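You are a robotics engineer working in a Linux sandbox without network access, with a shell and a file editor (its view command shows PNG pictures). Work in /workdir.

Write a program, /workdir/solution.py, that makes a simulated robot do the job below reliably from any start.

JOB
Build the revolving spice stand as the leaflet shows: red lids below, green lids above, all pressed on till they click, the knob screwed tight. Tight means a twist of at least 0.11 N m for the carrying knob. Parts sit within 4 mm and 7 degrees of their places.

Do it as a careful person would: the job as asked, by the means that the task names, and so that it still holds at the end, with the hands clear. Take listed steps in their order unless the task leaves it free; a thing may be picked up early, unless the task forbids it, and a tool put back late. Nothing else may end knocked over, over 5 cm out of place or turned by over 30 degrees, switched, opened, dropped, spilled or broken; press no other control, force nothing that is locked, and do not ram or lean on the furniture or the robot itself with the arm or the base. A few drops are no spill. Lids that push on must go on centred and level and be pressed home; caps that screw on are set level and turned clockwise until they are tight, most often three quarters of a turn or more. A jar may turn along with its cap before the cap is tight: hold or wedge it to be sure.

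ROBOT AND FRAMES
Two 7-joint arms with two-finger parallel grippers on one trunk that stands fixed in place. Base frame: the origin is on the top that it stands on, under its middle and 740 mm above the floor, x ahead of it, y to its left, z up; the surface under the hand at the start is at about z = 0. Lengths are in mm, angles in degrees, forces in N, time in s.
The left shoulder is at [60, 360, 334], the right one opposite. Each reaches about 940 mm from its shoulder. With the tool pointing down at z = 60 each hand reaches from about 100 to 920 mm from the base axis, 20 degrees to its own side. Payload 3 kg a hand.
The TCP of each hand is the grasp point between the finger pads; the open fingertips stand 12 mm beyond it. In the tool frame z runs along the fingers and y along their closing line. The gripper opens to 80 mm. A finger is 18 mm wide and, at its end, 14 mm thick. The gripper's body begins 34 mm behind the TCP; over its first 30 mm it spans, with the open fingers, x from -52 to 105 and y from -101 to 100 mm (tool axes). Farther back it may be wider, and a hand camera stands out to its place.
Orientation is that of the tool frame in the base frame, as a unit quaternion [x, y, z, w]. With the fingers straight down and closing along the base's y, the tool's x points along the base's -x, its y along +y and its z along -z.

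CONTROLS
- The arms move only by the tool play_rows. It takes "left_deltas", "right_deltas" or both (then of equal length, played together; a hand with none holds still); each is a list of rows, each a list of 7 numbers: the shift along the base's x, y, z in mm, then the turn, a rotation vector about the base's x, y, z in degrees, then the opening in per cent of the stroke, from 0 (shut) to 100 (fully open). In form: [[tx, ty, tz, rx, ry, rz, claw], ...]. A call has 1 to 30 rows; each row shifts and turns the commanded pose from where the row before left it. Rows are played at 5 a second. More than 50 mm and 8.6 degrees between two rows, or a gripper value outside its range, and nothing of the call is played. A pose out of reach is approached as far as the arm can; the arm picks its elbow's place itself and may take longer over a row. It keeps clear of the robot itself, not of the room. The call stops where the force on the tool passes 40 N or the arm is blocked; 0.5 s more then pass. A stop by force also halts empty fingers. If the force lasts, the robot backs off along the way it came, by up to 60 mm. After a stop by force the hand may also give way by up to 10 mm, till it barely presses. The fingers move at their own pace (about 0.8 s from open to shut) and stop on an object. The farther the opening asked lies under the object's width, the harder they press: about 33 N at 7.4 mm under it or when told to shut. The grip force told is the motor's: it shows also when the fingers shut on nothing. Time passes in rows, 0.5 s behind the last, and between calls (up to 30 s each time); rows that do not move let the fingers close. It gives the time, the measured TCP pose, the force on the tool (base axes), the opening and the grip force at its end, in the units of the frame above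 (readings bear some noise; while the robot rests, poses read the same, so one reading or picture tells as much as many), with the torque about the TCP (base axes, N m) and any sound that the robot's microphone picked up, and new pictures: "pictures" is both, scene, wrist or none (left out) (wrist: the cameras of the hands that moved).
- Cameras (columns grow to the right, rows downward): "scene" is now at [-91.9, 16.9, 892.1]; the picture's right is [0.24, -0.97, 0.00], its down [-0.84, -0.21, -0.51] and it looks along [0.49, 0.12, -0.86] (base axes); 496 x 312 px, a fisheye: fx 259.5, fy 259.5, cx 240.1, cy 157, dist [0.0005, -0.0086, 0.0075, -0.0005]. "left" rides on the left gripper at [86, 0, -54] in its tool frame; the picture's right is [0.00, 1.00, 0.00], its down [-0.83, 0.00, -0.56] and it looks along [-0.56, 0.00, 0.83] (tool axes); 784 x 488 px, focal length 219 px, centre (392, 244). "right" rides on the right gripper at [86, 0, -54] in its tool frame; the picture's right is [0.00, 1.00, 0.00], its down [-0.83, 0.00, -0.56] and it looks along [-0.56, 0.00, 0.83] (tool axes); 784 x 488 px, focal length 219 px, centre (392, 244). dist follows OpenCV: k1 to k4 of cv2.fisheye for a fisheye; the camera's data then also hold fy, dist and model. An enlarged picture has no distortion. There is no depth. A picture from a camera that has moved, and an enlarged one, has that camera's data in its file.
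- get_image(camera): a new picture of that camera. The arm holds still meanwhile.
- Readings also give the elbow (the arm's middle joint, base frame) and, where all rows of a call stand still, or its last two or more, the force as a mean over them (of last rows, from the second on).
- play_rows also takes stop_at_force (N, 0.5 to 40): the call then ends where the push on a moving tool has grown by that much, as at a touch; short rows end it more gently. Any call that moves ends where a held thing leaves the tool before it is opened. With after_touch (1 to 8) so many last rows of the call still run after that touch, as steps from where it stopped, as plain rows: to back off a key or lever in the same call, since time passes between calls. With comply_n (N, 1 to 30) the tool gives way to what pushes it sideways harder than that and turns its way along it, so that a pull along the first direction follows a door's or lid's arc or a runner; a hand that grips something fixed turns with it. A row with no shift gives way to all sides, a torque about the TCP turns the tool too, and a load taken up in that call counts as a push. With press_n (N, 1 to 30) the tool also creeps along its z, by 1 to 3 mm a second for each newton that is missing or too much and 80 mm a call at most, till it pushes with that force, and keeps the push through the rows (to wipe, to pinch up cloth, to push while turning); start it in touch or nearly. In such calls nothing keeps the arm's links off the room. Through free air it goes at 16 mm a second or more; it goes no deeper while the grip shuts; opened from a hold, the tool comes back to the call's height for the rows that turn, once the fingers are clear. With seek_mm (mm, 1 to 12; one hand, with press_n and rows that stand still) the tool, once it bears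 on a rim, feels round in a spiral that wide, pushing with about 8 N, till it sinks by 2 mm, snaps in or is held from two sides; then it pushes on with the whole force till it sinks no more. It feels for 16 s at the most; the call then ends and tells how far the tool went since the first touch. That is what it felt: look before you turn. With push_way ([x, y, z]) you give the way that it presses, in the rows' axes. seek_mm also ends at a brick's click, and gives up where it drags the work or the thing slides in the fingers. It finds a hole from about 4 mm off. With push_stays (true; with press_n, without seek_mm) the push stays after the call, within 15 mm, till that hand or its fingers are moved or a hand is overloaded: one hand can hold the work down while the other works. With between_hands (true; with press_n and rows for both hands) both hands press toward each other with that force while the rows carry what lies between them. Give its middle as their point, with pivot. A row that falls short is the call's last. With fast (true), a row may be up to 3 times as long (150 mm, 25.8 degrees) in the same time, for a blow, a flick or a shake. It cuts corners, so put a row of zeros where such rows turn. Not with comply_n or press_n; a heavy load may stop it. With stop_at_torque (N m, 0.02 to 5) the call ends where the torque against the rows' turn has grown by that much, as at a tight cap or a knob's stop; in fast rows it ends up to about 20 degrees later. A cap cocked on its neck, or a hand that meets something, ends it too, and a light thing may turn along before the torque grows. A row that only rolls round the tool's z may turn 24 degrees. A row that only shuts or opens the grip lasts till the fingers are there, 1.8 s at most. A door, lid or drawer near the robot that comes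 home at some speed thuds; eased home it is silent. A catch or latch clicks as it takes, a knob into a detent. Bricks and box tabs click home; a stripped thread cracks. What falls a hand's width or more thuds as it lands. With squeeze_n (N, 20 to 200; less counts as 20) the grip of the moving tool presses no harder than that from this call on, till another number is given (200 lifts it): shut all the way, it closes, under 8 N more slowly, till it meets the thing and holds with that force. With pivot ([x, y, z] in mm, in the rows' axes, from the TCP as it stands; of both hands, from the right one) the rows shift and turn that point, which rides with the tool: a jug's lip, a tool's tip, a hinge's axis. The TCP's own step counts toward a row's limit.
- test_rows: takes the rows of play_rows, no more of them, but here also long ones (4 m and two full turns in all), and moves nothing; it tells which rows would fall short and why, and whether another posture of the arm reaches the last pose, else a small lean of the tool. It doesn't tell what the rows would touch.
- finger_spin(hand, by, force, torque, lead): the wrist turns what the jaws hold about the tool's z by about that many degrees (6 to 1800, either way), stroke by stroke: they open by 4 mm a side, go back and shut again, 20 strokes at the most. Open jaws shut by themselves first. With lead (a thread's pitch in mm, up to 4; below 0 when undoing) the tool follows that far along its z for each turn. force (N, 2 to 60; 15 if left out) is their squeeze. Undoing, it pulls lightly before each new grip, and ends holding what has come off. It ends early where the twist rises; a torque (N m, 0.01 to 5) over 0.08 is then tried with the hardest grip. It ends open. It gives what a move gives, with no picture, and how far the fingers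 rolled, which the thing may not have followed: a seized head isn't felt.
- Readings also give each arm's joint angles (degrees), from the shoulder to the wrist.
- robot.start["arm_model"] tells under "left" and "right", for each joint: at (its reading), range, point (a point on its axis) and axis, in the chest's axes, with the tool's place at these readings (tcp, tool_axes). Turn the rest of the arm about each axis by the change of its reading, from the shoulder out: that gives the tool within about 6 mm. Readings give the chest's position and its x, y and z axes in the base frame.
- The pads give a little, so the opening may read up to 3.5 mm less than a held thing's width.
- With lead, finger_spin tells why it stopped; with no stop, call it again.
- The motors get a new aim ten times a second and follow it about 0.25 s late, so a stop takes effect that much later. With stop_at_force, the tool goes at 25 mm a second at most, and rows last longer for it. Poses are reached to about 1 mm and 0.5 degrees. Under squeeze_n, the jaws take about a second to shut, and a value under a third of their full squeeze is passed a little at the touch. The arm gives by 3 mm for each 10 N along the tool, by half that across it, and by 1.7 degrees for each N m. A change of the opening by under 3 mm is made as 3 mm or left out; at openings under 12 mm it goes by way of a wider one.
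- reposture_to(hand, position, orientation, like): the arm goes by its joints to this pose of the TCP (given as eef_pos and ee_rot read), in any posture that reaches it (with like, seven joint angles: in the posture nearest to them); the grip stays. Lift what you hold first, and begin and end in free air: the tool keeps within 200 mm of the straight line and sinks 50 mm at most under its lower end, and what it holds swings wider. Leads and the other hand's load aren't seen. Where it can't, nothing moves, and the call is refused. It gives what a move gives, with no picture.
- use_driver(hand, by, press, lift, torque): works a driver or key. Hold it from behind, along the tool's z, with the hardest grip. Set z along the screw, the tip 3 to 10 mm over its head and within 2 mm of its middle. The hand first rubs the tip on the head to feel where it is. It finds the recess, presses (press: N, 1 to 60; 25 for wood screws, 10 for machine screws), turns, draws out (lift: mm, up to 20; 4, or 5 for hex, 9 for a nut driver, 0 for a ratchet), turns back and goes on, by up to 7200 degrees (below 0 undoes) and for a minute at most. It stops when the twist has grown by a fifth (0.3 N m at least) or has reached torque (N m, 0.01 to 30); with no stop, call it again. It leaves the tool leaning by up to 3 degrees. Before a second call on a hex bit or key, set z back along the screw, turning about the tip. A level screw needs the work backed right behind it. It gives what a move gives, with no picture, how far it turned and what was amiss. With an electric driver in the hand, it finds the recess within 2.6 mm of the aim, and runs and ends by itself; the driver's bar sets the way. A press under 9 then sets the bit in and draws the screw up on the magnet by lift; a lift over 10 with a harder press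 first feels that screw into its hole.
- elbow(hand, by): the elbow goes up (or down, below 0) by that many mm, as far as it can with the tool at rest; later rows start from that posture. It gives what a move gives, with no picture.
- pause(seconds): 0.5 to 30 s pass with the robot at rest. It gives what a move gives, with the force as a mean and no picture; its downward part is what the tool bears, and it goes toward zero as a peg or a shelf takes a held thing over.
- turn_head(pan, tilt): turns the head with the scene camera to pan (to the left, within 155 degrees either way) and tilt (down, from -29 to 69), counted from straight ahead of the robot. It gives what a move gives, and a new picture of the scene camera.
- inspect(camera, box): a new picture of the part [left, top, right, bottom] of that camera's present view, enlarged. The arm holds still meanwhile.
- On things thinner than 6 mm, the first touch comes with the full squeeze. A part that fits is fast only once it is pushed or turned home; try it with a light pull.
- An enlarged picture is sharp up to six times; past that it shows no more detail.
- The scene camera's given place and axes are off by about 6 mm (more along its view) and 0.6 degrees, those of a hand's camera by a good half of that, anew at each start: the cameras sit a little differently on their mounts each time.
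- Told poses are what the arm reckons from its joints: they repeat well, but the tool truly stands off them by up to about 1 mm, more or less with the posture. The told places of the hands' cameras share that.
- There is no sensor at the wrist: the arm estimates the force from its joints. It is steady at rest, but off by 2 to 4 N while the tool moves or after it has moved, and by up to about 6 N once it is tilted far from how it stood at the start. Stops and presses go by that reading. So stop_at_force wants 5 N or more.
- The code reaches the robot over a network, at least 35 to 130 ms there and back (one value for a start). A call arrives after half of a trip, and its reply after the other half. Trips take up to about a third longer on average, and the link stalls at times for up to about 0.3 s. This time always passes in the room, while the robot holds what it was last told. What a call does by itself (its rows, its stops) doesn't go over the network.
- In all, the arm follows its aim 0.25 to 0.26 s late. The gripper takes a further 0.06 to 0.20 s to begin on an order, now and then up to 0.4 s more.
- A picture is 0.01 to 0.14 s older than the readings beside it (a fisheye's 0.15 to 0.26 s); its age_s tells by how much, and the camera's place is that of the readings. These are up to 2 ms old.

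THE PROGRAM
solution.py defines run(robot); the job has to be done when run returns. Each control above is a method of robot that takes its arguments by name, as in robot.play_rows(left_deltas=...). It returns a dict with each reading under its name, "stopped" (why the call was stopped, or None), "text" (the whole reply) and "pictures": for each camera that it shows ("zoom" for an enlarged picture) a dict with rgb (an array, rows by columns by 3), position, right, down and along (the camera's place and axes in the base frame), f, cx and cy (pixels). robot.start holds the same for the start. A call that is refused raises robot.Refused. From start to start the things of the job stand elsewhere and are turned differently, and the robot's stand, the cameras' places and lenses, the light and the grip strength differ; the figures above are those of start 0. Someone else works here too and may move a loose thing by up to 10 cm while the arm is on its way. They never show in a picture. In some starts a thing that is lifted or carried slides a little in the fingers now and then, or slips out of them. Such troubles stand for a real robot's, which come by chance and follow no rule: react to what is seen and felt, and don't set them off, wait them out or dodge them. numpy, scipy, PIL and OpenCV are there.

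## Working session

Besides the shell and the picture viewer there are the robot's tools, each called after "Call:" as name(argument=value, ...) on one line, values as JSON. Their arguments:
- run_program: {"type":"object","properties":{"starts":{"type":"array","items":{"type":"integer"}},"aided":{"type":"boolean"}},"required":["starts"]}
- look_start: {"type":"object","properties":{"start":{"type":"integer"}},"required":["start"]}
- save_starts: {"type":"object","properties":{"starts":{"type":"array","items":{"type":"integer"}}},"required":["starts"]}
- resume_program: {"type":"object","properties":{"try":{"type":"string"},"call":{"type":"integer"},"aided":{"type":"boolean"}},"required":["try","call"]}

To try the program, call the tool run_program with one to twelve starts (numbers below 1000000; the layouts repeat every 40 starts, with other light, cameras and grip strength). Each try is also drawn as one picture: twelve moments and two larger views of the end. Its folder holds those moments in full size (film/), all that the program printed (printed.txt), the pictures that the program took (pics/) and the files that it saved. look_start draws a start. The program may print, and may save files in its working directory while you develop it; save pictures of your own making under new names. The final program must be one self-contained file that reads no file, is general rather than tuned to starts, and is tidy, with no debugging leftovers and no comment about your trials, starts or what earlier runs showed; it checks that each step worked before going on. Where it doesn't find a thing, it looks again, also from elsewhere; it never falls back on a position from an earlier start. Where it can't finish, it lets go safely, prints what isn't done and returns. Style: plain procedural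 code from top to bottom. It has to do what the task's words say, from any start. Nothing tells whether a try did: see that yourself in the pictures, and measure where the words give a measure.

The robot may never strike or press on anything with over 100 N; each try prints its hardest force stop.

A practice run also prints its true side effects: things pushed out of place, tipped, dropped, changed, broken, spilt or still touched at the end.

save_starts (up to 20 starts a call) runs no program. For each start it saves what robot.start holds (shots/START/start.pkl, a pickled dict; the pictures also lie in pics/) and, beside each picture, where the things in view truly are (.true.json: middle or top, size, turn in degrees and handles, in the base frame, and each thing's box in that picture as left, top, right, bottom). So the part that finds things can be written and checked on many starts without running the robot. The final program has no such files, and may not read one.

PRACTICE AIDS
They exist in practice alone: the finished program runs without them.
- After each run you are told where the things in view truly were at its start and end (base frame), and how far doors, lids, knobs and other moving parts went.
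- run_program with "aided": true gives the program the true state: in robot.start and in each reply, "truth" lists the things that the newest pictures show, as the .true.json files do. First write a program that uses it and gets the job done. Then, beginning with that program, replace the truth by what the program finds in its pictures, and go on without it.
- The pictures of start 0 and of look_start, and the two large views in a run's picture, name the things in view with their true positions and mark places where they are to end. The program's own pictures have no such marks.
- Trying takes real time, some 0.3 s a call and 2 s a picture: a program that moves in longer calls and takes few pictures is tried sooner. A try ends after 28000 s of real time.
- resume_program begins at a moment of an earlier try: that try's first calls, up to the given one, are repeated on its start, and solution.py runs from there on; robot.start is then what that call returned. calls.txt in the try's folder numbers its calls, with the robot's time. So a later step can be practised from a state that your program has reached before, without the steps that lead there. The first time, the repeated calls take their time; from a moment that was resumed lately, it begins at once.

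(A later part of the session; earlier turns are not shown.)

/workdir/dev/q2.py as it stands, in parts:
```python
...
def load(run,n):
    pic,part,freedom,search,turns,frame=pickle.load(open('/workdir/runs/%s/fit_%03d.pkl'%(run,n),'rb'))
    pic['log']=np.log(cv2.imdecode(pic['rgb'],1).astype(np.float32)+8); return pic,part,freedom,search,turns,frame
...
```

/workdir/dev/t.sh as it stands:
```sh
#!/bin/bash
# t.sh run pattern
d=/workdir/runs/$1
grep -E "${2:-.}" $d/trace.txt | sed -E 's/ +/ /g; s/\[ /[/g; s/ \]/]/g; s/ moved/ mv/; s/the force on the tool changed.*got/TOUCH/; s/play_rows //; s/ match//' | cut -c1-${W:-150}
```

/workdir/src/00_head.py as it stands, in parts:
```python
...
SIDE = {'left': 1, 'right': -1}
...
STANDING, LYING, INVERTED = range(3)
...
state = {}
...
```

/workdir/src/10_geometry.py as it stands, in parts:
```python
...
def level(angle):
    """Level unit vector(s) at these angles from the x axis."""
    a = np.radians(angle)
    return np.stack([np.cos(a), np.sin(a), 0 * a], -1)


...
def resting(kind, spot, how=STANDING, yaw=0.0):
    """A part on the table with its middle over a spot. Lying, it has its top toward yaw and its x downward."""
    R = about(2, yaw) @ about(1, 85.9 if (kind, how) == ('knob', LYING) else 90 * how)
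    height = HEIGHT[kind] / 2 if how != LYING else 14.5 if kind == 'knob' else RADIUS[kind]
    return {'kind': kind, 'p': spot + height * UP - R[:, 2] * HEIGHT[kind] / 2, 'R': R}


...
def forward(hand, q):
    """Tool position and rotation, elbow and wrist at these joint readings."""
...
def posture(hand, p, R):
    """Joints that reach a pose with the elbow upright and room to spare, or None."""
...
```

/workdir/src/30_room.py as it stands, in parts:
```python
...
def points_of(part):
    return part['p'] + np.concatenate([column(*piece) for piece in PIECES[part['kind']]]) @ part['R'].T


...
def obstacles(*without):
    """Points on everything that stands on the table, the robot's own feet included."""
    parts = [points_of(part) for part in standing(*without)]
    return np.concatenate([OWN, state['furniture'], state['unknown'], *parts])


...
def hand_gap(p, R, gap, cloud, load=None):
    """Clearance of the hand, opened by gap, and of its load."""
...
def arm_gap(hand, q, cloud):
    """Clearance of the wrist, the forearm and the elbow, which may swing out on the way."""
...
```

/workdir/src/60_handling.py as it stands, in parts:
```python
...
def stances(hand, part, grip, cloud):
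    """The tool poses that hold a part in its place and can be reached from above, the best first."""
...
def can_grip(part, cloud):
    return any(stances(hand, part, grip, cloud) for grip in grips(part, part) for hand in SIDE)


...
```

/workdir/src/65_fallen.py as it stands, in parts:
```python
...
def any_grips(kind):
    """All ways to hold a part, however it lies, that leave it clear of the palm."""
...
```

Call:
run_program(starts=[42,44,46,47,50,58], aided=true)

```text
start 42: the program ran to its end; ended at 1701 s after 1431 calls; force stops 0; side effects: none; picture: runs/041_start42/film.png
truly, at the start (base frame, mm): spice stand foot middle [359.0, 66.0, 81.0], turned -9.0 degrees; jar carousel middle [483.0, 268.0, 15.0], turned -89.0 degrees; spice jar middle [222.0, 469.0, 34.0], turned -95.0 degrees; spice jar middle [348.0, 210.0, 34.0], turned 175.0 degrees; spice jar middle [306.0, 346.0, 34.0], turned 166.0 degrees; spice jar middle [497.0, 461.0, 34.0], turned -19.0 degrees; jar carousel middle [659.0, -108.0, 15.0], turned -109.0 degrees; spice jar middle [493.0, -170.0, 34.0], turned -64.0 degrees; spice jar middle [333.0, -414.0, 34.0], turned 71.0 degrees; spice jar middle [516.0, -342.0, 34.0], turned 128.0 degrees; spice jar middle [450.0, -436.0, 34.0], turned 79.0 degrees; spacer tube middle [553.0, 401.0, 35.0], turned -120.0 degrees; jar lid middle [544.0, 42.0, 9.0], turned -7.0 degrees; jar lid middle [100.0, 37.0, 9.0], turned 68.0 degrees; jar lid middle [126.0, 199.0, 9.0], turned -4.0 degrees; jar lid middle [292.0, -188.0, 9.0], turned -68.0 degrees
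truly, at the end (base frame, mm): spice stand foot middle [359.0, 66.0, 81.0], turned -9.0 degrees; jar carousel middle [360.0, 66.0, 135.0], turned -74.0 degrees; spice jar middle [312.0, 92.0, 158.0], turned 175.0 degrees; spice jar middle [386.0, 113.0, 158.0], turned 25.0 degrees; spice jar middle [311.0, 93.0, 58.0], turned -133.0 degrees; spice jar middle [332.0, 21.0, 58.0], turned -77.0 degrees; jar carousel middle [358.0, 67.0, 35.0], turned -75.0 degrees; spice jar middle [405.0, 40.0, 58.0], turned -65.0 degrees; spice jar middle [334.0, 19.0, 158.0], turned -177.0 degrees; spice jar middle [407.0, 41.0, 158.0], turned 170.0 degrees; jar lid middle [332.0, 21.0, 91.0], turned 143.0 degrees; jar lid middle [405.0, 40.0, 91.0], turned -6.0 degrees; jar lid middle [255.0, 66.0, 9.0], turned 26.0 degrees; jar lid middle [386.0, 113.0, 191.0], turned 78.0 degrees; jar lid middle [406.0, 41.0, 191.0], turned 31.0 degrees; jar lid middle [312.0, 92.0, 191.0], turned 74.0 degrees
Looking again: the right hand lost its load on purpose: jar.
Looking again: the left hand lost its load on purpose: red lid.
Looking again: the right hand lost its load on purpose: green lid.
Looking again: the right hand lost its load on purpose: green lid.
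Looking again: no green lid is in reach.
Looking again: no green lid is in reach.
Looking again: no green lid is in reach.
Looking again: no green lid is in reach.
Looking again: no green lid is in reach.
Looking again: no green lid is in reach.
Looking again: no green lid is in reach.
Not done: green lid, knob.

start 44: the program ran to its end; ended at 10707 s after 8894 calls; force stops 1, the hardest at 40 N; side effects: none; picture: runs/041_start44/film.png
truly, at the start (base frame, mm): spice stand foot middle [379.0, 87.0, 81.0], turned -86.0 degrees; jar carousel middle [501.0, 283.0, 15.0], turned -98.0 degrees; spice jar middle [298.0, 545.0, 34.0], turned -145.0 degrees; spice jar middle [277.0, 218.0, 34.0], turned 156.0 degrees; spice jar middle [441.0, 435.0, 34.0], turned 180.0 degrees; spice jar middle [539.0, 569.0, 34.0], turned 141.0 degrees; jar carousel middle [545.0, -112.0, 15.0], turned -78.0 degrees; spice jar middle [563.0, 33.0, 34.0], turned 24.0 degrees; spice jar middle [371.0, -365.0, 34.0], turned -79.0 degrees; spice jar middle [499.0, -336.0, 34.0], turned 106.0 degrees; spice jar middle [222.0, -390.0, 34.0], turned 44.0 degrees; spacer tube middle [213.0, 53.0, 35.0], turned -74.0 degrees; jar lid middle [202.0, -25.0, 9.0], turned -40.0 degrees; jar lid middle [144.0, 80.0, 9.0], turned 85.0 degrees; jar lid middle [538.0, 473.0, 9.0], turned 153.0 degrees; jar lid middle [529.0, -264.0, 9.0], turned 111.0 degrees
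truly, at the end (base frame, mm): spice stand foot middle [379.0, 87.0, 81.0], turned -86.0 degrees; jar carousel middle [379.0, 87.0, 35.0], turned -72.0 degrees; spice jar middle [298.0, 545.0, 34.0], turned -145.0 degrees; spice jar middle [331.0, 112.0, 58.0], turned -41.0 degrees; spice jar middle [441.0, 435.0, 34.0], turned 180.0 degrees; spice jar middle [355.0, 40.0, 58.0], turned 69.0 degrees; jar carousel middle [591.0, -134.0, 15.0], turned -78.0 degrees; spice jar middle [486.0, 249.0, 22.0], turned 90.0 degrees; spice jar middle [427.0, 64.0, 58.0], turned 179.0 degrees; spice jar middle [403.0, 135.0, 58.0], turned 153.0 degrees; spice jar middle [222.0, -390.0, 34.0], turned 44.0 degrees; spacer tube middle [213.0, 53.0, 35.0], turned -74.0 degrees; jar lid middle [355.0, 40.0, 91.0], turned -69.0 degrees; jar lid middle [331.0, 112.0, 91.0], turned 43.0 degrees; jar lid middle [403.0, 135.0, 91.0], turned 113.0 degrees; jar lid middle [244.0, 1.0, 9.0], turned -14.0 degrees
Looking again: the carousel is not where it was.
Looking again: the right hand lost its load on purpose: jar.
Looking again: the right hand lost its load on purpose: red lid.
Planning anew: the right hand finds no way to the red lid.
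Planning anew: the right hand finds no way to the red lid.
Looking again: the right hand stopped short: None.
Looking again: the right hand stopped short: None.
Looking again: the right hand stopped short: None.
Looking again: the right hand lost its load.
Looking again: things were moved for a fallen red lid.
Looking again: the right hand lost its load.
Looking again: the right hand lost its load on purpose: red lid.
Looking again: the right hand lost its load.
Looking again: the work does not get on.
Looking again: the work does not get on.
Looking again: the work does not get on.
Looking again: the work does not get on.
Looking again: the right hand lost its load.
Looking again: the right hand lost its load.
Looking again: the right hand lost its load.
Not done: red lid, spacer, carousel, jar, jar, jar, jar, green lid, green lid, green lid, green lid, knob.

start 46: the program ran to its end; ended at 2711 s after 2245 calls; force stops 0; side effects: none; picture: runs/041_start46/film.png
truly, at the start (base frame, mm): spice stand foot middle [409.0, -221.0, 81.0], turned -98.0 degrees; jar carousel middle [477.0, 94.0, 15.0], turned -94.0 degrees; spice jar middle [217.0, 284.0, 34.0], turned -163.0 degrees; spice jar middle [519.0, 388.0, 34.0], turned -18.0 degrees; spice jar middle [328.0, 130.0, 34.0], turned 40.0 degrees; spice jar middle [493.0, -79.0, 34.0], turned -11.0 degrees; jar carousel middle [666.0, -238.0, 15.0], turned -81.0 degrees; spice jar middle [419.0, -347.0, 34.0], turned 70.0 degrees; spice jar middle [317.0, -387.0, 34.0], turned -5.0 degrees; spice jar middle [315.0, -580.0, 34.0], turned 62.0 degrees; spice jar middle [414.0, -543.0, 34.0], turned 163.0 degrees; spacer tube middle [252.0, -334.0, 35.0], turned -118.0 degrees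; jar lid middle [307.0, 36.0, 9.0], turned -4.0 degrees; jar lid middle [146.0, -43.0, 9.0], turned -164.0 degrees; jar lid middle [412.0, 368.0, 9.0], turned -54.0 degrees; jar lid middle [269.0, -228.0, 9.0], turned 136.0 degrees
truly, at the end (base frame, mm): spice stand foot middle [409.0, -221.0, 81.0], turned -98.0 degrees; jar carousel middle [477.0, 94.0, 15.0], turned -94.0 degrees; spice jar middle [217.0, 284.0, 34.0], turned -163.0 degrees; spice jar middle [200.0, 148.0, 22.0], turned -89.0 degrees; spice jar middle [553.0, -115.0, 22.0], turned -171.0 degrees; spice jar middle [293.0, 28.0, 34.0], turned 93.0 degrees; jar carousel middle [409.0, -221.0, 35.0], turned 12.0 degrees; spice jar middle [311.0, 236.0, 22.0], turned 118.0 degrees; spice jar middle [317.0, -387.0, 34.0], turned -5.0 degrees; spice jar middle [315.0, -580.0, 34.0], turned 62.0 degrees; spice jar middle [449.0, -79.0, 22.0], turned -88.0 degrees; spacer tube middle [252.0, -334.0, 35.0], turned -118.0 degrees; jar lid middle [436.0, -215.0, 55.0], turned -40.0 degrees; jar lid middle [146.0, -43.0, 9.0], turned -164.0 degrees; jar lid middle [412.0, 368.0, 9.0], turned -54.0 degrees; jar lid middle [269.0, -228.0, 9.0], turned 136.0 degrees
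Looking again: the left hand lost its load on purpose: jar.
Looking again: things were moved for a fallen jar.
Looking again: the left hand lost its load on purpose: jar.
Looking again: the right hand lost its load on purpose: red lid.
Looking again: things were moved for a fallen red lid.
Looking again: the right hand lost its load.
Looking again: things were moved for a fallen red lid.
Looking again: things were moved for a fallen red lid.
Looking again: the left hand lost its load.
Looking again: the left hand lost its load.
Looking again: things were moved for a fallen red lid.
Looking again: the left hand lost its load.
Looking again: things were moved for a fallen red lid.
Not done: jar, jar, jar, jar, red lid, red lid, red lid, red lid, spacer, carousel, jar, jar, jar, jar, green lid, green lid, green lid, green lid, knob.

start 47: the program ran to its end; ended at 1646 s after 1554 calls; force stops 0; side effects: spice lid4 on the floor; picture: runs/041_start47/film.png
truly, at the start (base frame, mm): spice stand foot middle [397.0, 173.0, 81.0], turned -103.0 degrees; jar carousel middle [485.0, 360.0, 15.0], turned -90.0 degrees; spice jar middle [373.0, 534.0, 34.0], turned -59.0 degrees; spice jar middle [310.0, 636.0, 34.0], turned -63.0 degrees; spice jar middle [529.0, 647.0, 34.0], turned 74.0 degrees; jar carousel middle [520.0, -41.0, 15.0], turned -100.0 degrees; spice jar middle [69.0, 94.0, 34.0], turned -168.0 degrees; spice jar middle [158.0, -93.0, 34.0], turned 79.0 degrees; spice jar middle [551.0, 97.0, 34.0], turned -14.0 degrees; spice jar middle [499.0, -224.0, 34.0], turned -131.0 degrees; spacer tube middle [541.0, 188.0, 35.0], turned 65.0 degrees; jar lid middle [264.0, 189.0, 9.0], turned -43.0 degrees; jar lid middle [240.0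, -51.0, 9.0], turned 25.0 degrees; jar lid middle [487.0, 530.0, 9.0], turned 26.0 degrees; jar lid middle [364.0, -32.0, 9.0], turned -13.0 degrees; jar lid middle [407.0, -316.0, 9.0], turned -118.0 degrees
truly, at the end (base frame, mm): spice stand foot middle [397.0, 173.0, 81.0], turned -103.0 degrees; jar carousel middle [397.0, 174.0, 135.0], turned -74.0 degrees; spice jar middle [351.0, 200.0, 158.0], turned 128.0 degrees; spice jar middle [371.0, 127.0, 158.0], turned -169.0 degrees; spice jar middle [444.0, 148.0, 158.0], turned -122.0 degrees; spice jar middle [371.0, 127.0, 58.0], turned 0.0 degrees; jar carousel middle [397.0, 174.0, 35.0], turned -74.0 degrees; spice jar middle [423.0, 221.0, 158.0], turned 161.0 degrees; spice jar middle [443.0, 146.0, 58.0], turned 49.0 degrees; spice jar middle [349.0, 200.0, 58.0], turned -14.0 degrees; jar lid middle [443.0, 146.0, 91.0], turned 45.0 degrees; jar lid middle [371.0, 127.0, 91.0], turned -18.0 degrees; jar lid middle [351.0, 200.0, 191.0], turned -103.0 degrees; jar lid middle [444.0, 148.0, 191.0], turned -73.0 degrees; jar lid middle [423.0, 221.0, 191.0], turned 169.0 degrees; carrying knob middle [157.0, 85.0, 15.0], turned -54.0 degrees
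Looking again: the left hand lost its load on purpose: jar.
Looking again: the right hand lost its load on purpose: jar.
Looking again: the left hand lost its load on purpose: green lid.
Planning anew: the left hand finds no way to the green lid.
Planning anew: the right hand finds no way to the green lid.
Looking again: no green lid is to be seen.
Looking again: no green lid is to be seen.
Looking again: no green lid is to be seen.
Looking again: no green lid is to be seen.
Looking again: no green lid is to be seen.
Looking again: no green lid is to be seen.
Looking again: no green lid is to be seen.
Looking again: no green lid is to be seen.
Not done: green lid, knob.

start 50: the program crashed; ended at 1513 s after 1248 calls; force stops 0; side effects: none; picture: runs/041_start50/film.png
truly, at the start (base frame, mm): spice stand foot middle [376.0, -143.0, 81.0], turned -169.0 degrees; jar carousel middle [411.0, 58.0, 15.0], turned -88.0 degrees; spice jar middle [285.0, 188.0, 34.0], turned -156.0 degrees; spice jar middle [337.0, 312.0, 34.0], turned 74.0 degrees; spice jar middle [549.0, 271.0, 34.0], turned -72.0 degrees; spice jar middle [359.0, 207.0, 34.0], turned -56.0 degrees; jar carousel middle [657.0, -234.0, 15.0], turned -6.0 degrees; spice jar middle [509.0, -488.0, 34.0], turned 151.0 degrees; spice jar middle [351.0, -476.0, 34.0], turned 38.0 degrees; spice jar middle [542.0, -395.0, 34.0], turned -106.0 degrees; spice jar middle [511.0, -591.0, 34.0], turned 180.0 degrees; spacer tube middle [188.0, -193.0, 35.0], turned 147.0 degrees; jar lid middle [213.0, 304.0, 9.0], turned 174.0 degrees; jar lid middle [275.0, -4.0, 9.0], turned -132.0 degrees; jar lid middle [157.0, -128.0, 9.0], turned -104.0 degrees; jar lid middle [354.0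, -562.0, 9.0], turned 143.0 degrees
truly, at the end (base frame, mm): 
Looking again: the carousel has moved.
Looking again: the left hand lost its load.
Looking again: the left hand lost its load on purpose: jar.
Looking again: the fingers did not close on the jar.
Looking again: things were moved for a fallen jar.
Looking again: the left hand lost its load on purpose: red lid.
Looking again: the right hand lost its load on purpose: red lid.
Planning anew: the right hand finds no way to the red lid.
Traceback (most recent call last):
  File "solution.py", line 1724, in run
    build()
    ~~~~~^^
  File "solution.py", line 1713, in build
    add_part(open_places()[0])
    ~~~~~~~~^^^^^^^^^^^^^^^^^^
  File "solution.py", line 1620, in add_part
    if 'fallen' in part and (rescue(part) or take_jar_off(part)):
                                             ~~~~~~~~~~~~^^^^^^
  File "solution.py", line 1407, in take_jar_off
    if apart(jar['p'], middle_of(fallen)) < 130 and rescue(part):
                                                    ~~~~~~^^^^^^
  File "solution.py", line 1824, in rescue
    t=_tm.process_time(); r=_rescue(part); log('RESCUE',part['kind'],r,'cpu %.0f'%(_tm.process_time()-t)); return r
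                            ~~~~~~~^^^^^^
  File "solution.py", line 1393, in rescue
    pick(hand, part, grip)
    ~~~~^^^^^^^^^^^^^^^^^^
  File "solution.py", line 1788, in pick
    log('PICK',part['kind'],hand,part['p'],'tilt',grip['tilt'],'cpu %.0f'%_tm.process_time()); return _pick(hand,part,grip)
                                                                                                      ~~~~~^^^^^^^^^^^^^^^^
  File "solution.py", line 1140, in pick
    (refine if 'fallen' in part else locate)(hand, part)
    ~~~~~~~~~~~~~~~~~~~~~~~~~~~~~~~~~~~~~~~~^^^^^^^^^^^^
  File "solution.py", line 1821, in refine
    _refine(hand,part); log('REFINED',vs_truth(part))
                                      ~~~~~~~~^^^^^^
  File "solution.py", line 1818, in vs_truth
    return 'match %.2f at %s tilt %d'%(f['match'],m.round(),lean(f['R'][:,2]))+(' err %s true tilt %s'%((m-t['centre']).round(),t.get('tilt')) if t else '')
                                       ~^^^^^^^^^
KeyError: 'match'

start 58: the program ran to its end; ended at 2340 s after 1913 calls; force stops 0; side effects: none; picture: runs/041_start58/film.png
truly, at the start (base frame, mm): spice stand foot middle [375.0, -123.0, 81.0], turned -83.0 degrees; jar carousel middle [488.0, 70.0, 15.0], turned -95.0 degrees; spice jar middle [354.0, 85.0, 34.0], turned -172.0 degrees; spice jar middle [166.0, 212.0, 34.0], turned 84.0 degrees; spice jar middle [491.0, 327.0, 34.0], turned 158.0 degrees; spice jar middle [349.0, 338.0, 34.0], turned -82.0 degrees; jar carousel middle [592.0, -306.0, 15.0], turned -3.0 degrees; spice jar middle [353.0, -417.0, 34.0], turned 143.0 degrees; spice jar middle [321.0, -613.0, 34.0], turned -171.0 degrees; spice jar middle [535.0, -522.0, 34.0], turned 132.0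 degrees; spice jar middle [434.0, -466.0, 34.0], turned -170.0 degrees; spacer tube middle [462.0, -230.0, 35.0], turned -89.0 degrees; jar lid middle [233.0, -91.0, 9.0], turned -23.0 degrees; jar lid middle [523.0, -77.0, 9.0], turned -81.0 degrees; jar lid middle [433.0, 251.0, 9.0], turned -122.0 degrees; jar lid middle [424.0, -559.0, 9.0], turned -76.0 degrees
truly, at the end (base frame, mm): spice stand foot middle [375.0, -122.0, 81.0], turned -83.0 degrees; jar carousel middle [376.0, -122.0, 35.0], turned 164.0 degrees; spice jar middle [402.0, -169.0, 58.0], turned -177.0 degrees; spice jar middle [337.0, -83.0, 158.0], turned 96.0 degrees; spice jar middle [336.0, -159.0, 158.0], turned 20.0 degrees; spice jar middle [349.0, -75.0, 58.0], turned -95.0 degrees; jar carousel middle [375.0, -122.0, 135.0], turned -1.0 degrees; spice jar middle [329.0, -148.0, 58.0], turned -114.0 degrees; spice jar middle [412.0, -160.0, 158.0], turned -51.0 degrees; spice jar middle [413.0, -85.0, 158.0], turned -126.0 degrees; jar lid middle [402.0, -169.0, 91.0], turned -154.0 degrees; jar lid middle [349.0, -75.0, 91.0], turned -2.0 degrees; jar lid middle [412.0, -160.0, 191.0], turned 95.0 degrees; jar lid middle [413.0, -85.0, 191.0], turned 74.0 degrees; jar lid middle [337.0, -83.0, 191.0], turned -160.0 degrees; jar lid middle [336.0, -159.0, 191.0], turned 7.0 degrees
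Looking again: the left hand lost its load on purpose: jar.
Looking again: the right hand lost its load on purpose: jar.
Looking again: things were moved for a fallen jar.
Looking again: the left hand lost its load on purpose: red lid.
Looking again: the right hand lost its load on purpose: jar.
Looking again: the right hand lost its load on purpose: green lid.
Looking again: the left hand lost its load on purpose: knob.
Looking again: the fingers met something at the knob.
Looking again: the fingers met something at the knob.
Looking again: the fingers met something at the knob.
Looking again: the fingers met something at the knob.
Looking again: the fingers met something at the knob.
Looking again: the fingers met something at the knob.
Looking again: the fingers met something at the knob.
Not done: knob.
```

```bash
cd /workdir && sed -i "s/%(f\['match'\],m.round/%(f.get('match',0),m.round/" dev/dbg.py; W=230 dev/t.sh 041_start58 'FAILED|PICK|survey|TRUTH|stop_at_force|fit [0-9]+ knob' | awk '/purpose: knob/{f=1} f' | head -24
```

```text
[1543 t=1948] FAILED the left hand lost its load on purpose: knob
[1587 t=1989] fit 530 knob 0.18 p [527.32 -284.95 -0.] mv [-6.68 3.05 -0.] turn [-0. -0. 0.]
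[1587 t=1989] fit 531 knob 0.38 p [565.32 -337. 11.58] mv [69.82 -49. -0.16] turn [-0. 0. 120.56]
[1587 t=1989] fit 532 knob 0.60 p [566.2 -336.54 11.33] mv [0.88 0.46 -0.25] turn [-0. -0. 3.64]
[1587 t=1989] fit 533 knob 0.29 p [524.08 -271.61 11.6] mv [-41.24 65.39 0.02] turn [0. -0. -177.38]
[1587 t=1989] survey 10 walls [819. -801. 610.] axis [374.36 -122.87] n 21 kno 566 -336L 0.60
[1587 t=1989] PICK knob right [566.2 -336.54 11.33] tilt 82 cpu 159
[1591 t=1995] fit 534 knob 0.48 p [567.15 -336.84 11.05] mv [0.95 -0.3 -0.28] turn [-0. -0. 0.69]
[1593 t=1996] fit 535 knob 0.54 p [566.87 -337.9 10.51] mv [-0.28 -1.06 -0.54] turn [0. 0. -0.52]
[1594 t=1997] right {'stop_at_force': 9} p [534.6, -285.5, 57.7] F [-1.0, -1.2, -1.7] T [-0.28, -0.23, 0.01] open 47.9 | the right forearm leant on something, up to 40 N / stopped in row 2 (right hand): the arm was blocked (forear
[1594 t=1997] FAILED the fingers met something at the knob
[1640 t=2046] fit 536 knob 0.19 p [528.37 -286.88 -0.01] mv [-11.63 13.12 -0.01] turn [0. 0. 0.]
[1640 t=2046] fit 537 knob 0.31 p [565.68 -337.01 11.77] mv [64.18 -37.01 0.03] turn [0. -0. 121.24]
[1640 t=2046] fit 538 knob 0.54 p [566.35 -336.69 11.66] mv [0.66 0.32 -0.11] turn [-0. -0. 2.93]
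[1640 t=2046] fit 539 knob 0.17 p [528.26 -270.32 11.79] mv [-37.43 66.69 0.02] turn [-0. 0. 174.43]
[1640 t=2046] survey 10 walls [819. -801. 607.] axis [374.36 -122.87] n 21 kno 566 -336L 0.54
[1640 t=2046] PICK knob right [566.35 -336.69 11.66] tilt 82 cpu 163
[1644 t=2053] fit 540 knob 0.46 p [566.56 -337.3 11.25] mv [0.21 -0.61 -0.41] turn [-0. -0. -0.04]
[1646 t=2054] fit 541 knob 0.52 p [567.11 -337.63 10.62] mv [0.55 -0.33 -0.63] turn [0. 0. 0.19]
[1647 t=2055] right {'stop_at_force': 9} p [534.7, -285.6, 56.4] F [-0.9, -1.1, -2.0] T [-0.09, -0.06, 0.14] open 47.9 | the right forearm leant on something, up to 43 N / stopped in row 2 (right hand): the arm was blocked (forear
[1647 t=2055] FAILED the fingers met something at the knob
[1692 t=2104] fit 542 knob 0.08 p [547.5 -321.38 -0.] mv [-1.5 -9.38 -0.] turn [-0. -0. 0.02]
[1692 t=2104] fit 543 knob 0.26 p [564.92 -337.56 11.71] mv [54.42 -25.56 -0.03] turn [-0. 0. 120.09]
[1692 t=2104] fit 544 knob 0.44 p [567.29 -336.12 11.67] mv [2.37 1.45 -0.03] turn [-0. -0. 4.43]
```

```bash
cd /workdir && W=170 dev/t.sh 041_start44 'FAILED|PICK|survey|RESCUE|SEARCH|passed 40|force stop' | awk '/purpose: red/{f=1} f' | head -50
```

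```text
[584 t=735] FAILED the right hand lost its load on purpose: red lid
[692 t=852] survey 10 walls [819. -624. 838.] axis [379.19 86.96] n 20 kno 394 -158L 0.45; jar 296 545 0.64; jar 451 248L 0.89
[706 t=865] SEARCH red lid on carousel [379. 87. 20.] 4 -> 0.82 at [346. 174. 22.] tilt 129 err [-1. -1. -1.] true tilt 127
[709 t=869] PICK red lid right [342.01 180.58 28.46] tilt -150 cpu 80
[714 t=883] FAILED the right hand finds no way to the red lid
[714 t=883] PICK red lid right [341.93 180.95 29.06] tilt 165 cpu 82
[718 t=891] FAILED the right hand finds no way to the red lid
[718 t=891] RESCUE red lid False cpu 0
[718 t=891] PICK jar right [329.98 111.27 24.2] tilt 45 cpu 85
[731 t=916] FAILED the right hand stopped short: None
[736 t=926] FAILED the right hand stopped short: None
[741 t=936] FAILED the right hand stopped short: None
[742 t=937] FAILED the right hand lost its load
[852 t=1055] survey 10 walls [819. -624. 838.] axis [378.05 86.68] n 20 kno 394 -158L 0.45; jar 297 544 0.66; jar 451 248L 0.87
[867 t=1068] SEARCH red lid on carousel [378. 87. 20.] 4 -> 0.85 at [346. 174. 22.] tilt 129 err [-1. -1. -1.] true tilt 127
[870 t=1071] PICK red lid right [342.39 180.87 28.39] tilt 150 cpu 103
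[889 t=1099] RESCUE red lid True cpu 2
[889 t=1099] FAILED things were mv for a fallen red lid
[990 t=1208] survey 10 walls [819. -624. 838.] axis [378.08 86.64] n 21 red 463 -284I 0.85; kno 395 -158L 0.42; jar 297 544 0.70; jar 451 248L 0.89
[990 t=1208] PICK jar right [215.8 211.27 0.21] tilt -15 cpu 113
[1003 t=1225] FAILED the right hand lost its load
[1107 t=1338] survey 10 walls [819. -624. 838.] axis [378.08 86.64] n 21 red 462 -284I 0.85; kno 394 -158L 0.55; jar 297 544 0.68; jar 451 248L 0.82
[1107 t=1338] PICK jar right [211.52 212.44 0.19] tilt -15 cpu 124
[1128 t=1369] PICK red lid left [537.44 473.16 -0.15] tilt 0 cpu 126
[1153 t=1402] PICK red lid right [201.02 -25.05 -0.16] tilt 0 cpu 127
[1173 t=1431] FAILED the right hand lost its load on purpose: red lid
[1265 t=1533] survey 10 walls [819. -624. 838.] axis [379.54 87.04] n 21 red 462 -285I 0.90; red 253 167I 0.85; kno 395 -158L 0.41; jar 297 545 0.68; jar 451 249L 0.87
[1272 t=1545] PICK red lid right [143.39 80.11 -0.07] tilt 15 cpu 137
[1295 t=1576] PICK red lid left [462.98 -285.09 18.4] tilt 15 cpu 139
[1316 t=1609] PICK red lid right [253.46 167.81 18.35] tilt 0 cpu 140
[1351 t=1672] PICK red lid left [462. -285. 0.] tilt 0 cpu 142
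[1373 t=1692] PICK red lid right [174. -69. 18.] tilt 15 cpu 144
[1392 t=1723] FAILED the right hand lost its load
[1477 t=1819] survey 10 walls [819. -624. 838.] axis [379.44 86.75] n 21 red 179 199I 0.85; kno 394 -158L 0.39; jar 296 545 0.67; jar 451 248L 0.87
[1477 t=1819] PICK red lid right [179.86 199.09 18.33] tilt 15 cpu 154
[1495 t=1844] PICK red lid right [174. -69. 18.] tilt 15 cpu 156
[1514 t=1866] PICK red lid right [222. 195. 18.] tilt 15 cpu 158
[1531 t=1886] PICK red lid right [174. -69. 18.] tilt 15 cpu 161
[1548 t=1907] PICK red lid right [222. 195. 18.] tilt 15 cpu 163
[1565 t=1927] PICK red lid right [174. -69. 18.] tilt 15 cpu 165
[1582 t=1947] PICK red lid right [222. 195. 18.] tilt 15 cpu 167
[1599 t=1967] PICK red lid right [174. -69. 18.] tilt 15 cpu 169
[1616 t=1987] PICK red lid right [222. 195. 18.] tilt 15 cpu 172
[1633 t=2008] PICK red lid right [174. -69. 18.] tilt 15 cpu 174
[1650 t=2028] PICK red lid right [222. 195. 18.] tilt 15 cpu 176
[1667 t=2048] PICK red lid right [174. -69. 18.] tilt 15 cpu 178
[1684 t=2068] PICK red lid right [222. 195. 18.] tilt 15 cpu 180
[1701 t=2089] PICK red lid right [174. -69. 18.] tilt 15 cpu 182
[1718 t=2109] PICK red lid right [222. 195. 18.] tilt 15 cpu 184
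[1735 t=2130] PICK red lid right [174. -69. 18.] tilt 15 cpu 186
```

```bash
cd /workdir && W=330 dev/t.sh 041_start44 '.' | awk -F'[[ ]' '$2>705 && $2<744' | grep -v SAVED; W=420 dev/t.sh 041_start58 'leant' | head -1
```

```text
[706 t=865] SEARCH red lid on carousel [379. 87. 20.] 4 -> 0.82 at [346. 174. 22.] tilt 129 err [-1. -1. -1.] true tilt 127
[709 t=869] fit 244 red lid 0.98 p [342.01 180.58 28.46] mv [-0.44 0.56 0.51] turn [-2.3 -1.3 -0.18]
[709 t=869] REFINED 0.98 at [346. 174. 23.] tilt 126 err [-1. -1. 0.] true tilt 127
[709 t=869] PICK red lid right [342.01 180.58 28.46] tilt -150 cpu 80
[714 t=883] fit 245 red lid 0.93 p [341.93 180.95 29.06] mv [-0.08 0.37 0.61] turn [5.04 1.83 1.27]
[714 t=883] REFINED 0.93 at [346. 175. 23.] tilt 131 err [-1. 0. 0.] true tilt 127
[714 t=883] FAILED the right hand finds no way to the red lid
[714 t=883] PICK red lid right [341.93 180.95 29.06] tilt 165 cpu 82
[718 t=891] fit 246 red lid 0.99 p [342.6 180.02 27.99] mv [0.67 -0.94 -1.08] turn [-5.01 -1.99 -1.49]
[718 t=891] REFINED 0.99 at [346. 174. 23.] tilt 126 err [-1. -1. -0.] true tilt 127
[718 t=891] FAILED the right hand finds no way to the red lid
[718 t=891] RESCUE red lid False cpu 0
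[718 t=891] PICK jar right [329.98 111.27 24.2] tilt 45 cpu 85
[721 t=900] fit 247 jar 0.70 p [331.58 110.84 24.17] mv [1.6 -0.43 -0.03] turn [0.02 -0.12 -0.]
[721 t=900] REFINED 0.70 at [332. 111. 58.] tilt 0 err [-0. -1. 0.] true tilt 0
[723 t=901] fit 248 jar 0.52 p [331.72 110.52 24.17] mv [0.14 -0.32 0.] turn [-0. 0. -0.73]
[724 t=904] right {'stop_at_force': 9} p [327.7, 111.4, 74.2] F [-1.2, 1.1, 0.8] T [-0.06, -0.16, 0.05] open 56.9 | 
[725 t=904] fit 249 jar 0.67 p [332.02 110.54 24.13] mv [0.44 -0.3 -0.04] turn [-0. 0. 0.17]
[728 t=908] TRUTH unmatched spice jar [279. 121. 90.] tilt 0 d 21 hands [472. 360. 783.] [276. 122. 127.]
[730 t=915] TRUTH unmatched spice jar [259. 240. 74.] tilt 0 d 21 hands [472. 360. 783.] [263. 242. 111.]
[731 t=916] TRUTH unmatched spice jar [225. 222. 34.] tilt 0 d 21 hands [472. 360. 784.] [228. 224. 71.]
[731 t=916] FAILED the right hand stopped short: None
[732 t=918] TRUTH unmatched spice jar [222. 219. 55.] tilt 0 d 20 hands [472. 360. 783.] [226. 221. 92.]
[734 t=923] TRUTH unmatched spice jar [450. -243. 74.] tilt 0 d 21 hands [472. 360. 783.] [450. -240. 111.]
[735 t=925] TRUTH unmatched spice jar [451. -243. 75.] tilt 0 d 21 hands [472. 360. 783.] [450. -240. 112.]
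[736 t=926] TRUTH unmatched spice jar [463. -281. 34.] tilt 0 d 19 hands [472. 360. 784.] [462. -278. 69.]
[736 t=926] FAILED the right hand stopped short: None
[737 t=927] TRUTH unmatched spice jar [461. -285. 58.] tilt 0 d 19 hands [472. 360. 783.] [461. -282. 93.]
[739 t=933] TRUTH unmatched spice jar [260. 241. 77.] tilt 1 d 19 hands [472. 360. 783.] [263. 242. 112.]
[741 t=936] TRUTH unmatched spice jar [226. 221. 34.] tilt 0 d 19 hands [472. 360. 783.] [229. 223. 69.]
[741 t=936] FAILED the right hand stopped short: None
[742 t=937] TRUTH unmatched spice jar [223. 219. 52.] tilt 1 d 25 hands [472. 360. 783.] [226. 221. 93.]
[742 t=937] FAILED the right hand lost its load
[743 t=938] TRUTH unmatched spice jar [216. 210. 35.] tilt 2 d 136 hands [472. 360. 783.] [226. 221. 93.]
[1594 t=1997] right {'stop_at_force': 9} p [534.6, -285.5, 57.7] F [-1.0, -1.2, -1.7] T [-0.28, -0.23, 0.01] open 47.9 | the right forearm leant on something, up to 40 N / stopped in row 2 (right hand): the arm was blocked (forearm on something outside); the commanded pose is now the measured one
```

```bash
cd /workdir/dev && cat > q10.py <<'E'
from q2 import *
k=pickle.load(open('/workdir/runs/%s/failed_%s.pkl'%tuple(sys.argv[1:3]),'rb'))[0]; hand=sys.argv[3]
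state.clear(); state.update(k); now=k['_now']; q=np.array(now[hand+'_joint angles']); p,R,elbow,wrist=forward(hand,q)
print('q',q,'tcp',p,now[hand+'_eef_pos'],'z',R[:,2],'x',R[:,0]); print('elbow',elbow,'wrist',wrist,'planned',posture(hand,p,R))
print('axis',state['axis'],'walls',state['walls'])
for name,cloud in (('stand',np.concatenate([points_of(b) for b in state['built']])),('furn',state['furniture'])):
    print(name,'arm gap %.0f'%arm_gap(hand,q,cloud),'line dist',[int(cdist([wrist+f*(elbow-wrist)],cloud).min()) for f in (0,.25,.5,.75,1)],'hand gap %.0f'%hand_gap(p,R,48,cloud))
E
python3 q10.py 041_start58 1594 right
```

```text
q [  7.2  21.1   4.  147.1  15.   -1.5  52.8] tcp [ 534.93 -285.83   58.12] [534.6, -285.5, 57.7] z [ 0.22  0.06 -0.97] x [-0.54  0.84 -0.07]
elbow [ 248.32 -330.41  599.19] wrist [ 403.29 -291.3   240.42] planned [ 15.24  21.49   0.   145.09  37.32   0.08  35.  ]
axis [ 374.36 -122.87    0.  ] walls (np.float64(819.0), np.float64(-801.0), np.float64(610.0))
stand arm gap -1 line dist [106, 172, 258, 345, 435] hand gap 22
furn arm gap 100 line dist [326, 395, 464, 539, 619] hand gap 30
```

```bash
cd /workdir && W=170 dev/t.sh 041_start46 'FAILED|PICK|RESCUE|SEARCH|REFINED' | awk '/purpose: red/{f=1} f' | head -30; ls runs/041_start46/ | grep -E 'failed|stray' | tr '\n' ' '; echo; W=200 dev/t.sh 041_start47 'FAILED|PICK|survey|TRUTH' | awk '/purpose: green/{f=1} f' | head -16
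```

```text
[787 t=939] FAILED the right hand lost its load on purpose: red lid
[924 t=1106] SEARCH red lid on carousel [410. -220. 20.] 4 -> 0.49 at [430. -211. 54.] tilt 72 err [-3. -0. -2.] true tilt 102
[927 t=1109] REFINED 0.77 at [431. -212. 53.] tilt 78 err [-2. -1. -3.] true tilt 102
[927 t=1109] RESCUE red lid False cpu 1
[927 t=1109] PICK jar left [433.72 -175.71 24.2] tilt -15 cpu 108
[934 t=1125] REFINED 0.79 at [438. -172. 58.] tilt 0 err [1. 1. 0.] true tilt 0
[949 t=1142] RESCUE jar True cpu 4
[949 t=1142] FAILED things were mv for a fallen red lid
[1072 t=1282] SEARCH red lid on carousel [407. -222. 20.] 4 -> 0.75 at [426. -215. 49.] tilt 123 err [-4. -1. -4.] true tilt 117
[1075 t=1284] REFINED 0.92 at [427. -215. 51.] tilt 117 err [-3. -1. -2.] true tilt 117
[1075 t=1284] RESCUE red lid False cpu 1
[1075 t=1284] PICK jar right [453.35 -249.46 24.2] tilt -30 cpu 127
[1078 t=1295] REFINED 0.73 at [455. -250. 58.] tilt 0 err [-1. -1. 0.] true tilt 0
[1087 t=1306] FAILED the right hand lost its load
[1216 t=1449] SEARCH red lid on carousel [407. -222. 20.] 4 -> 0.87 at [427. -216. 50.] tilt 123 err [-3. -2. -3.] true tilt 117
[1220 t=1453] REFINED 0.94 at [428. -216. 52.] tilt 116 err [-2. -2. -1.] true tilt 117
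[1220 t=1453] RESCUE red lid False cpu 1
[1220 t=1453] PICK jar left [360.57 -194.98 24.2] tilt 0 cpu 146
[1227 t=1470] REFINED 0.83 at [365. -192. 58.] tilt 0 err [2. 1. 0.] true tilt 0
[1243 t=1492] RESCUE jar True cpu 4
[1243 t=1492] FAILED things were mv for a fallen red lid
[1384 t=1661] SEARCH red lid on carousel [407. -223. 20.] 4 -> 0.86 at [427. -216. 50.] tilt 122 err [-3. -2. -3.] true tilt 117
[1387 t=1664] REFINED 0.95 at [428. -216. 52.] tilt 116 err [-2. -2. -1.] true tilt 117
[1387 t=1664] RESCUE red lid False cpu 1
[1387 t=1664] PICK jar left [379.03 -269.05 24.2] tilt 15 cpu 169
[1394 t=1681] REFINED 0.79 at [382. -266. 58.] tilt 0 err [1. 1. 0.] true tilt 0
[1408 t=1698] RESCUE jar True cpu 3
[1408 t=1698] FAILED things were mv for a fallen red lid
[1544 t=1856] SEARCH red lid on carousel [407. -223. 20.] 4 -> 0.85 at [427. -216. 49.] tilt 124 err [-3. -2. -4.] true tilt 117
[1547 t=1860] REFINED 0.95 at [428. -217. 52.] tilt 116 err [-2. -3. -1.] true tilt 117
failed_1087.pkl failed_1243.pkl failed_1408.pkl failed_1561.pkl failed_1714.pkl failed_1905.pkl failed_2058.pkl failed_218.pkl failed_2239.pkl failed_430.pkl failed_583.pkl failed_787.pkl failed_949.pkl stray_0396.pkl stray_0409.pkl stray_0924.pkl stray_1072.pkl stray_1216.pkl stray_1384.pkl stray_1544.pkl stray_1694.pkl stray_1860.pkl stray_2039.pkl stray_2194.pkl 
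[802 t=996] FAILED the left hand lost its load on purpose: green lid
[858 t=1044] survey 8 walls [822. -516. 838.] axis [398.04 172.68] n 20 kno 179 54L 0.62
[881 t=1070] PICK green lid left [136.84 537.62 -0.77] tilt 38 cpu 96
[901 t=1107] PICK green lid right [390. -21. 0.] tilt 0 cpu 97
[928 t=1140] PICK green lid left [184.73 341.98 -0.41] tilt 46 cpu 102
[1015 t=1152] FAILED the left hand finds no way to the green lid
[1015 t=1152] PICK green lid right [184.73 341.98 -0.41] tilt 54 cpu 112
[1051 t=1152] FAILED the right hand finds no way to the green lid
[1051 t=1152] PICK green lid left [184.73 341.98 -0.41] tilt 54 cpu 119
[1068 t=1200] PICK green lid right [390. -21. 0.] tilt 0 cpu 119
[1095 t=1233] FAILED no green lid is to be seen
[1149 t=1284] survey 8 walls [819. -516. 838.] axis [396.71 174.19] n 20 kno 180 55L 0.52
[1162 t=1291] FAILED no green lid is to be seen
[1214 t=1338] survey 8 walls [819. -519. 838.] axis [397.23 174.53] n 20 kno 179 54L 0.50
[1227 t=1345] FAILED no green lid is to be seen
[1279 t=1396] survey 8 walls [822. -516. 838.] axis [397.3 174.43] n 20 kno 179 54L 0.61
```

```bash
cd /workdir/dev && cat > q11.py <<'E'
from q2 import *
k=pickle.load(open(max(glob.glob('/workdir/runs/041_start42/failed_*.pkl'),key=lambda f:int(f.split('_')[-1][:-4])),'rb'))[0]
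state.clear(); state.update(k); state['loose']=[]; cloud=obstacles()
def offs(kind): return [{**g,'p':g['p']+x*g['R'][:,0]} for g in any_grips(kind) if g['play']==3 for x in (-7,7)]
for kind,how,rs in (('green lid',STANDING,(92,104,116,128)),('jar',LYING,(106,118,130)),('knob',LYING,(95,110,125))):
  for r in rs:
    row=''
    for a in range(0,360,45):
        part=resting(kind,state['axis']+r*level(a),how,a+90)
        if can_grip(part,cloud): row+='S'; continue
        part['fallen']=True
        if any(stances(h,part,g,cloud) for g in any_grips(kind) for h in SIDE): row+='a'
        elif any(stances(h,part,g,cloud) for g in offs(kind) for h in SIDE): row+='o'
        else: row+='.'
    print(kind,r,row,flush=True)
E
time python3 q11.py
```

```text
green lid 92 ........
green lid 104 ..S...S.
green lid 116 .SS..SSS
green lid 128 SSSS.SSS
jar 106 .SS...aS
jar 118 SSS..aSS
jar 130 .SS..SSS
knob 95 ........
knob 110 ........
knob 125 .a.a.a.a
real	1m38.476s
user	1m34.070s
sys	0m0.080s
```

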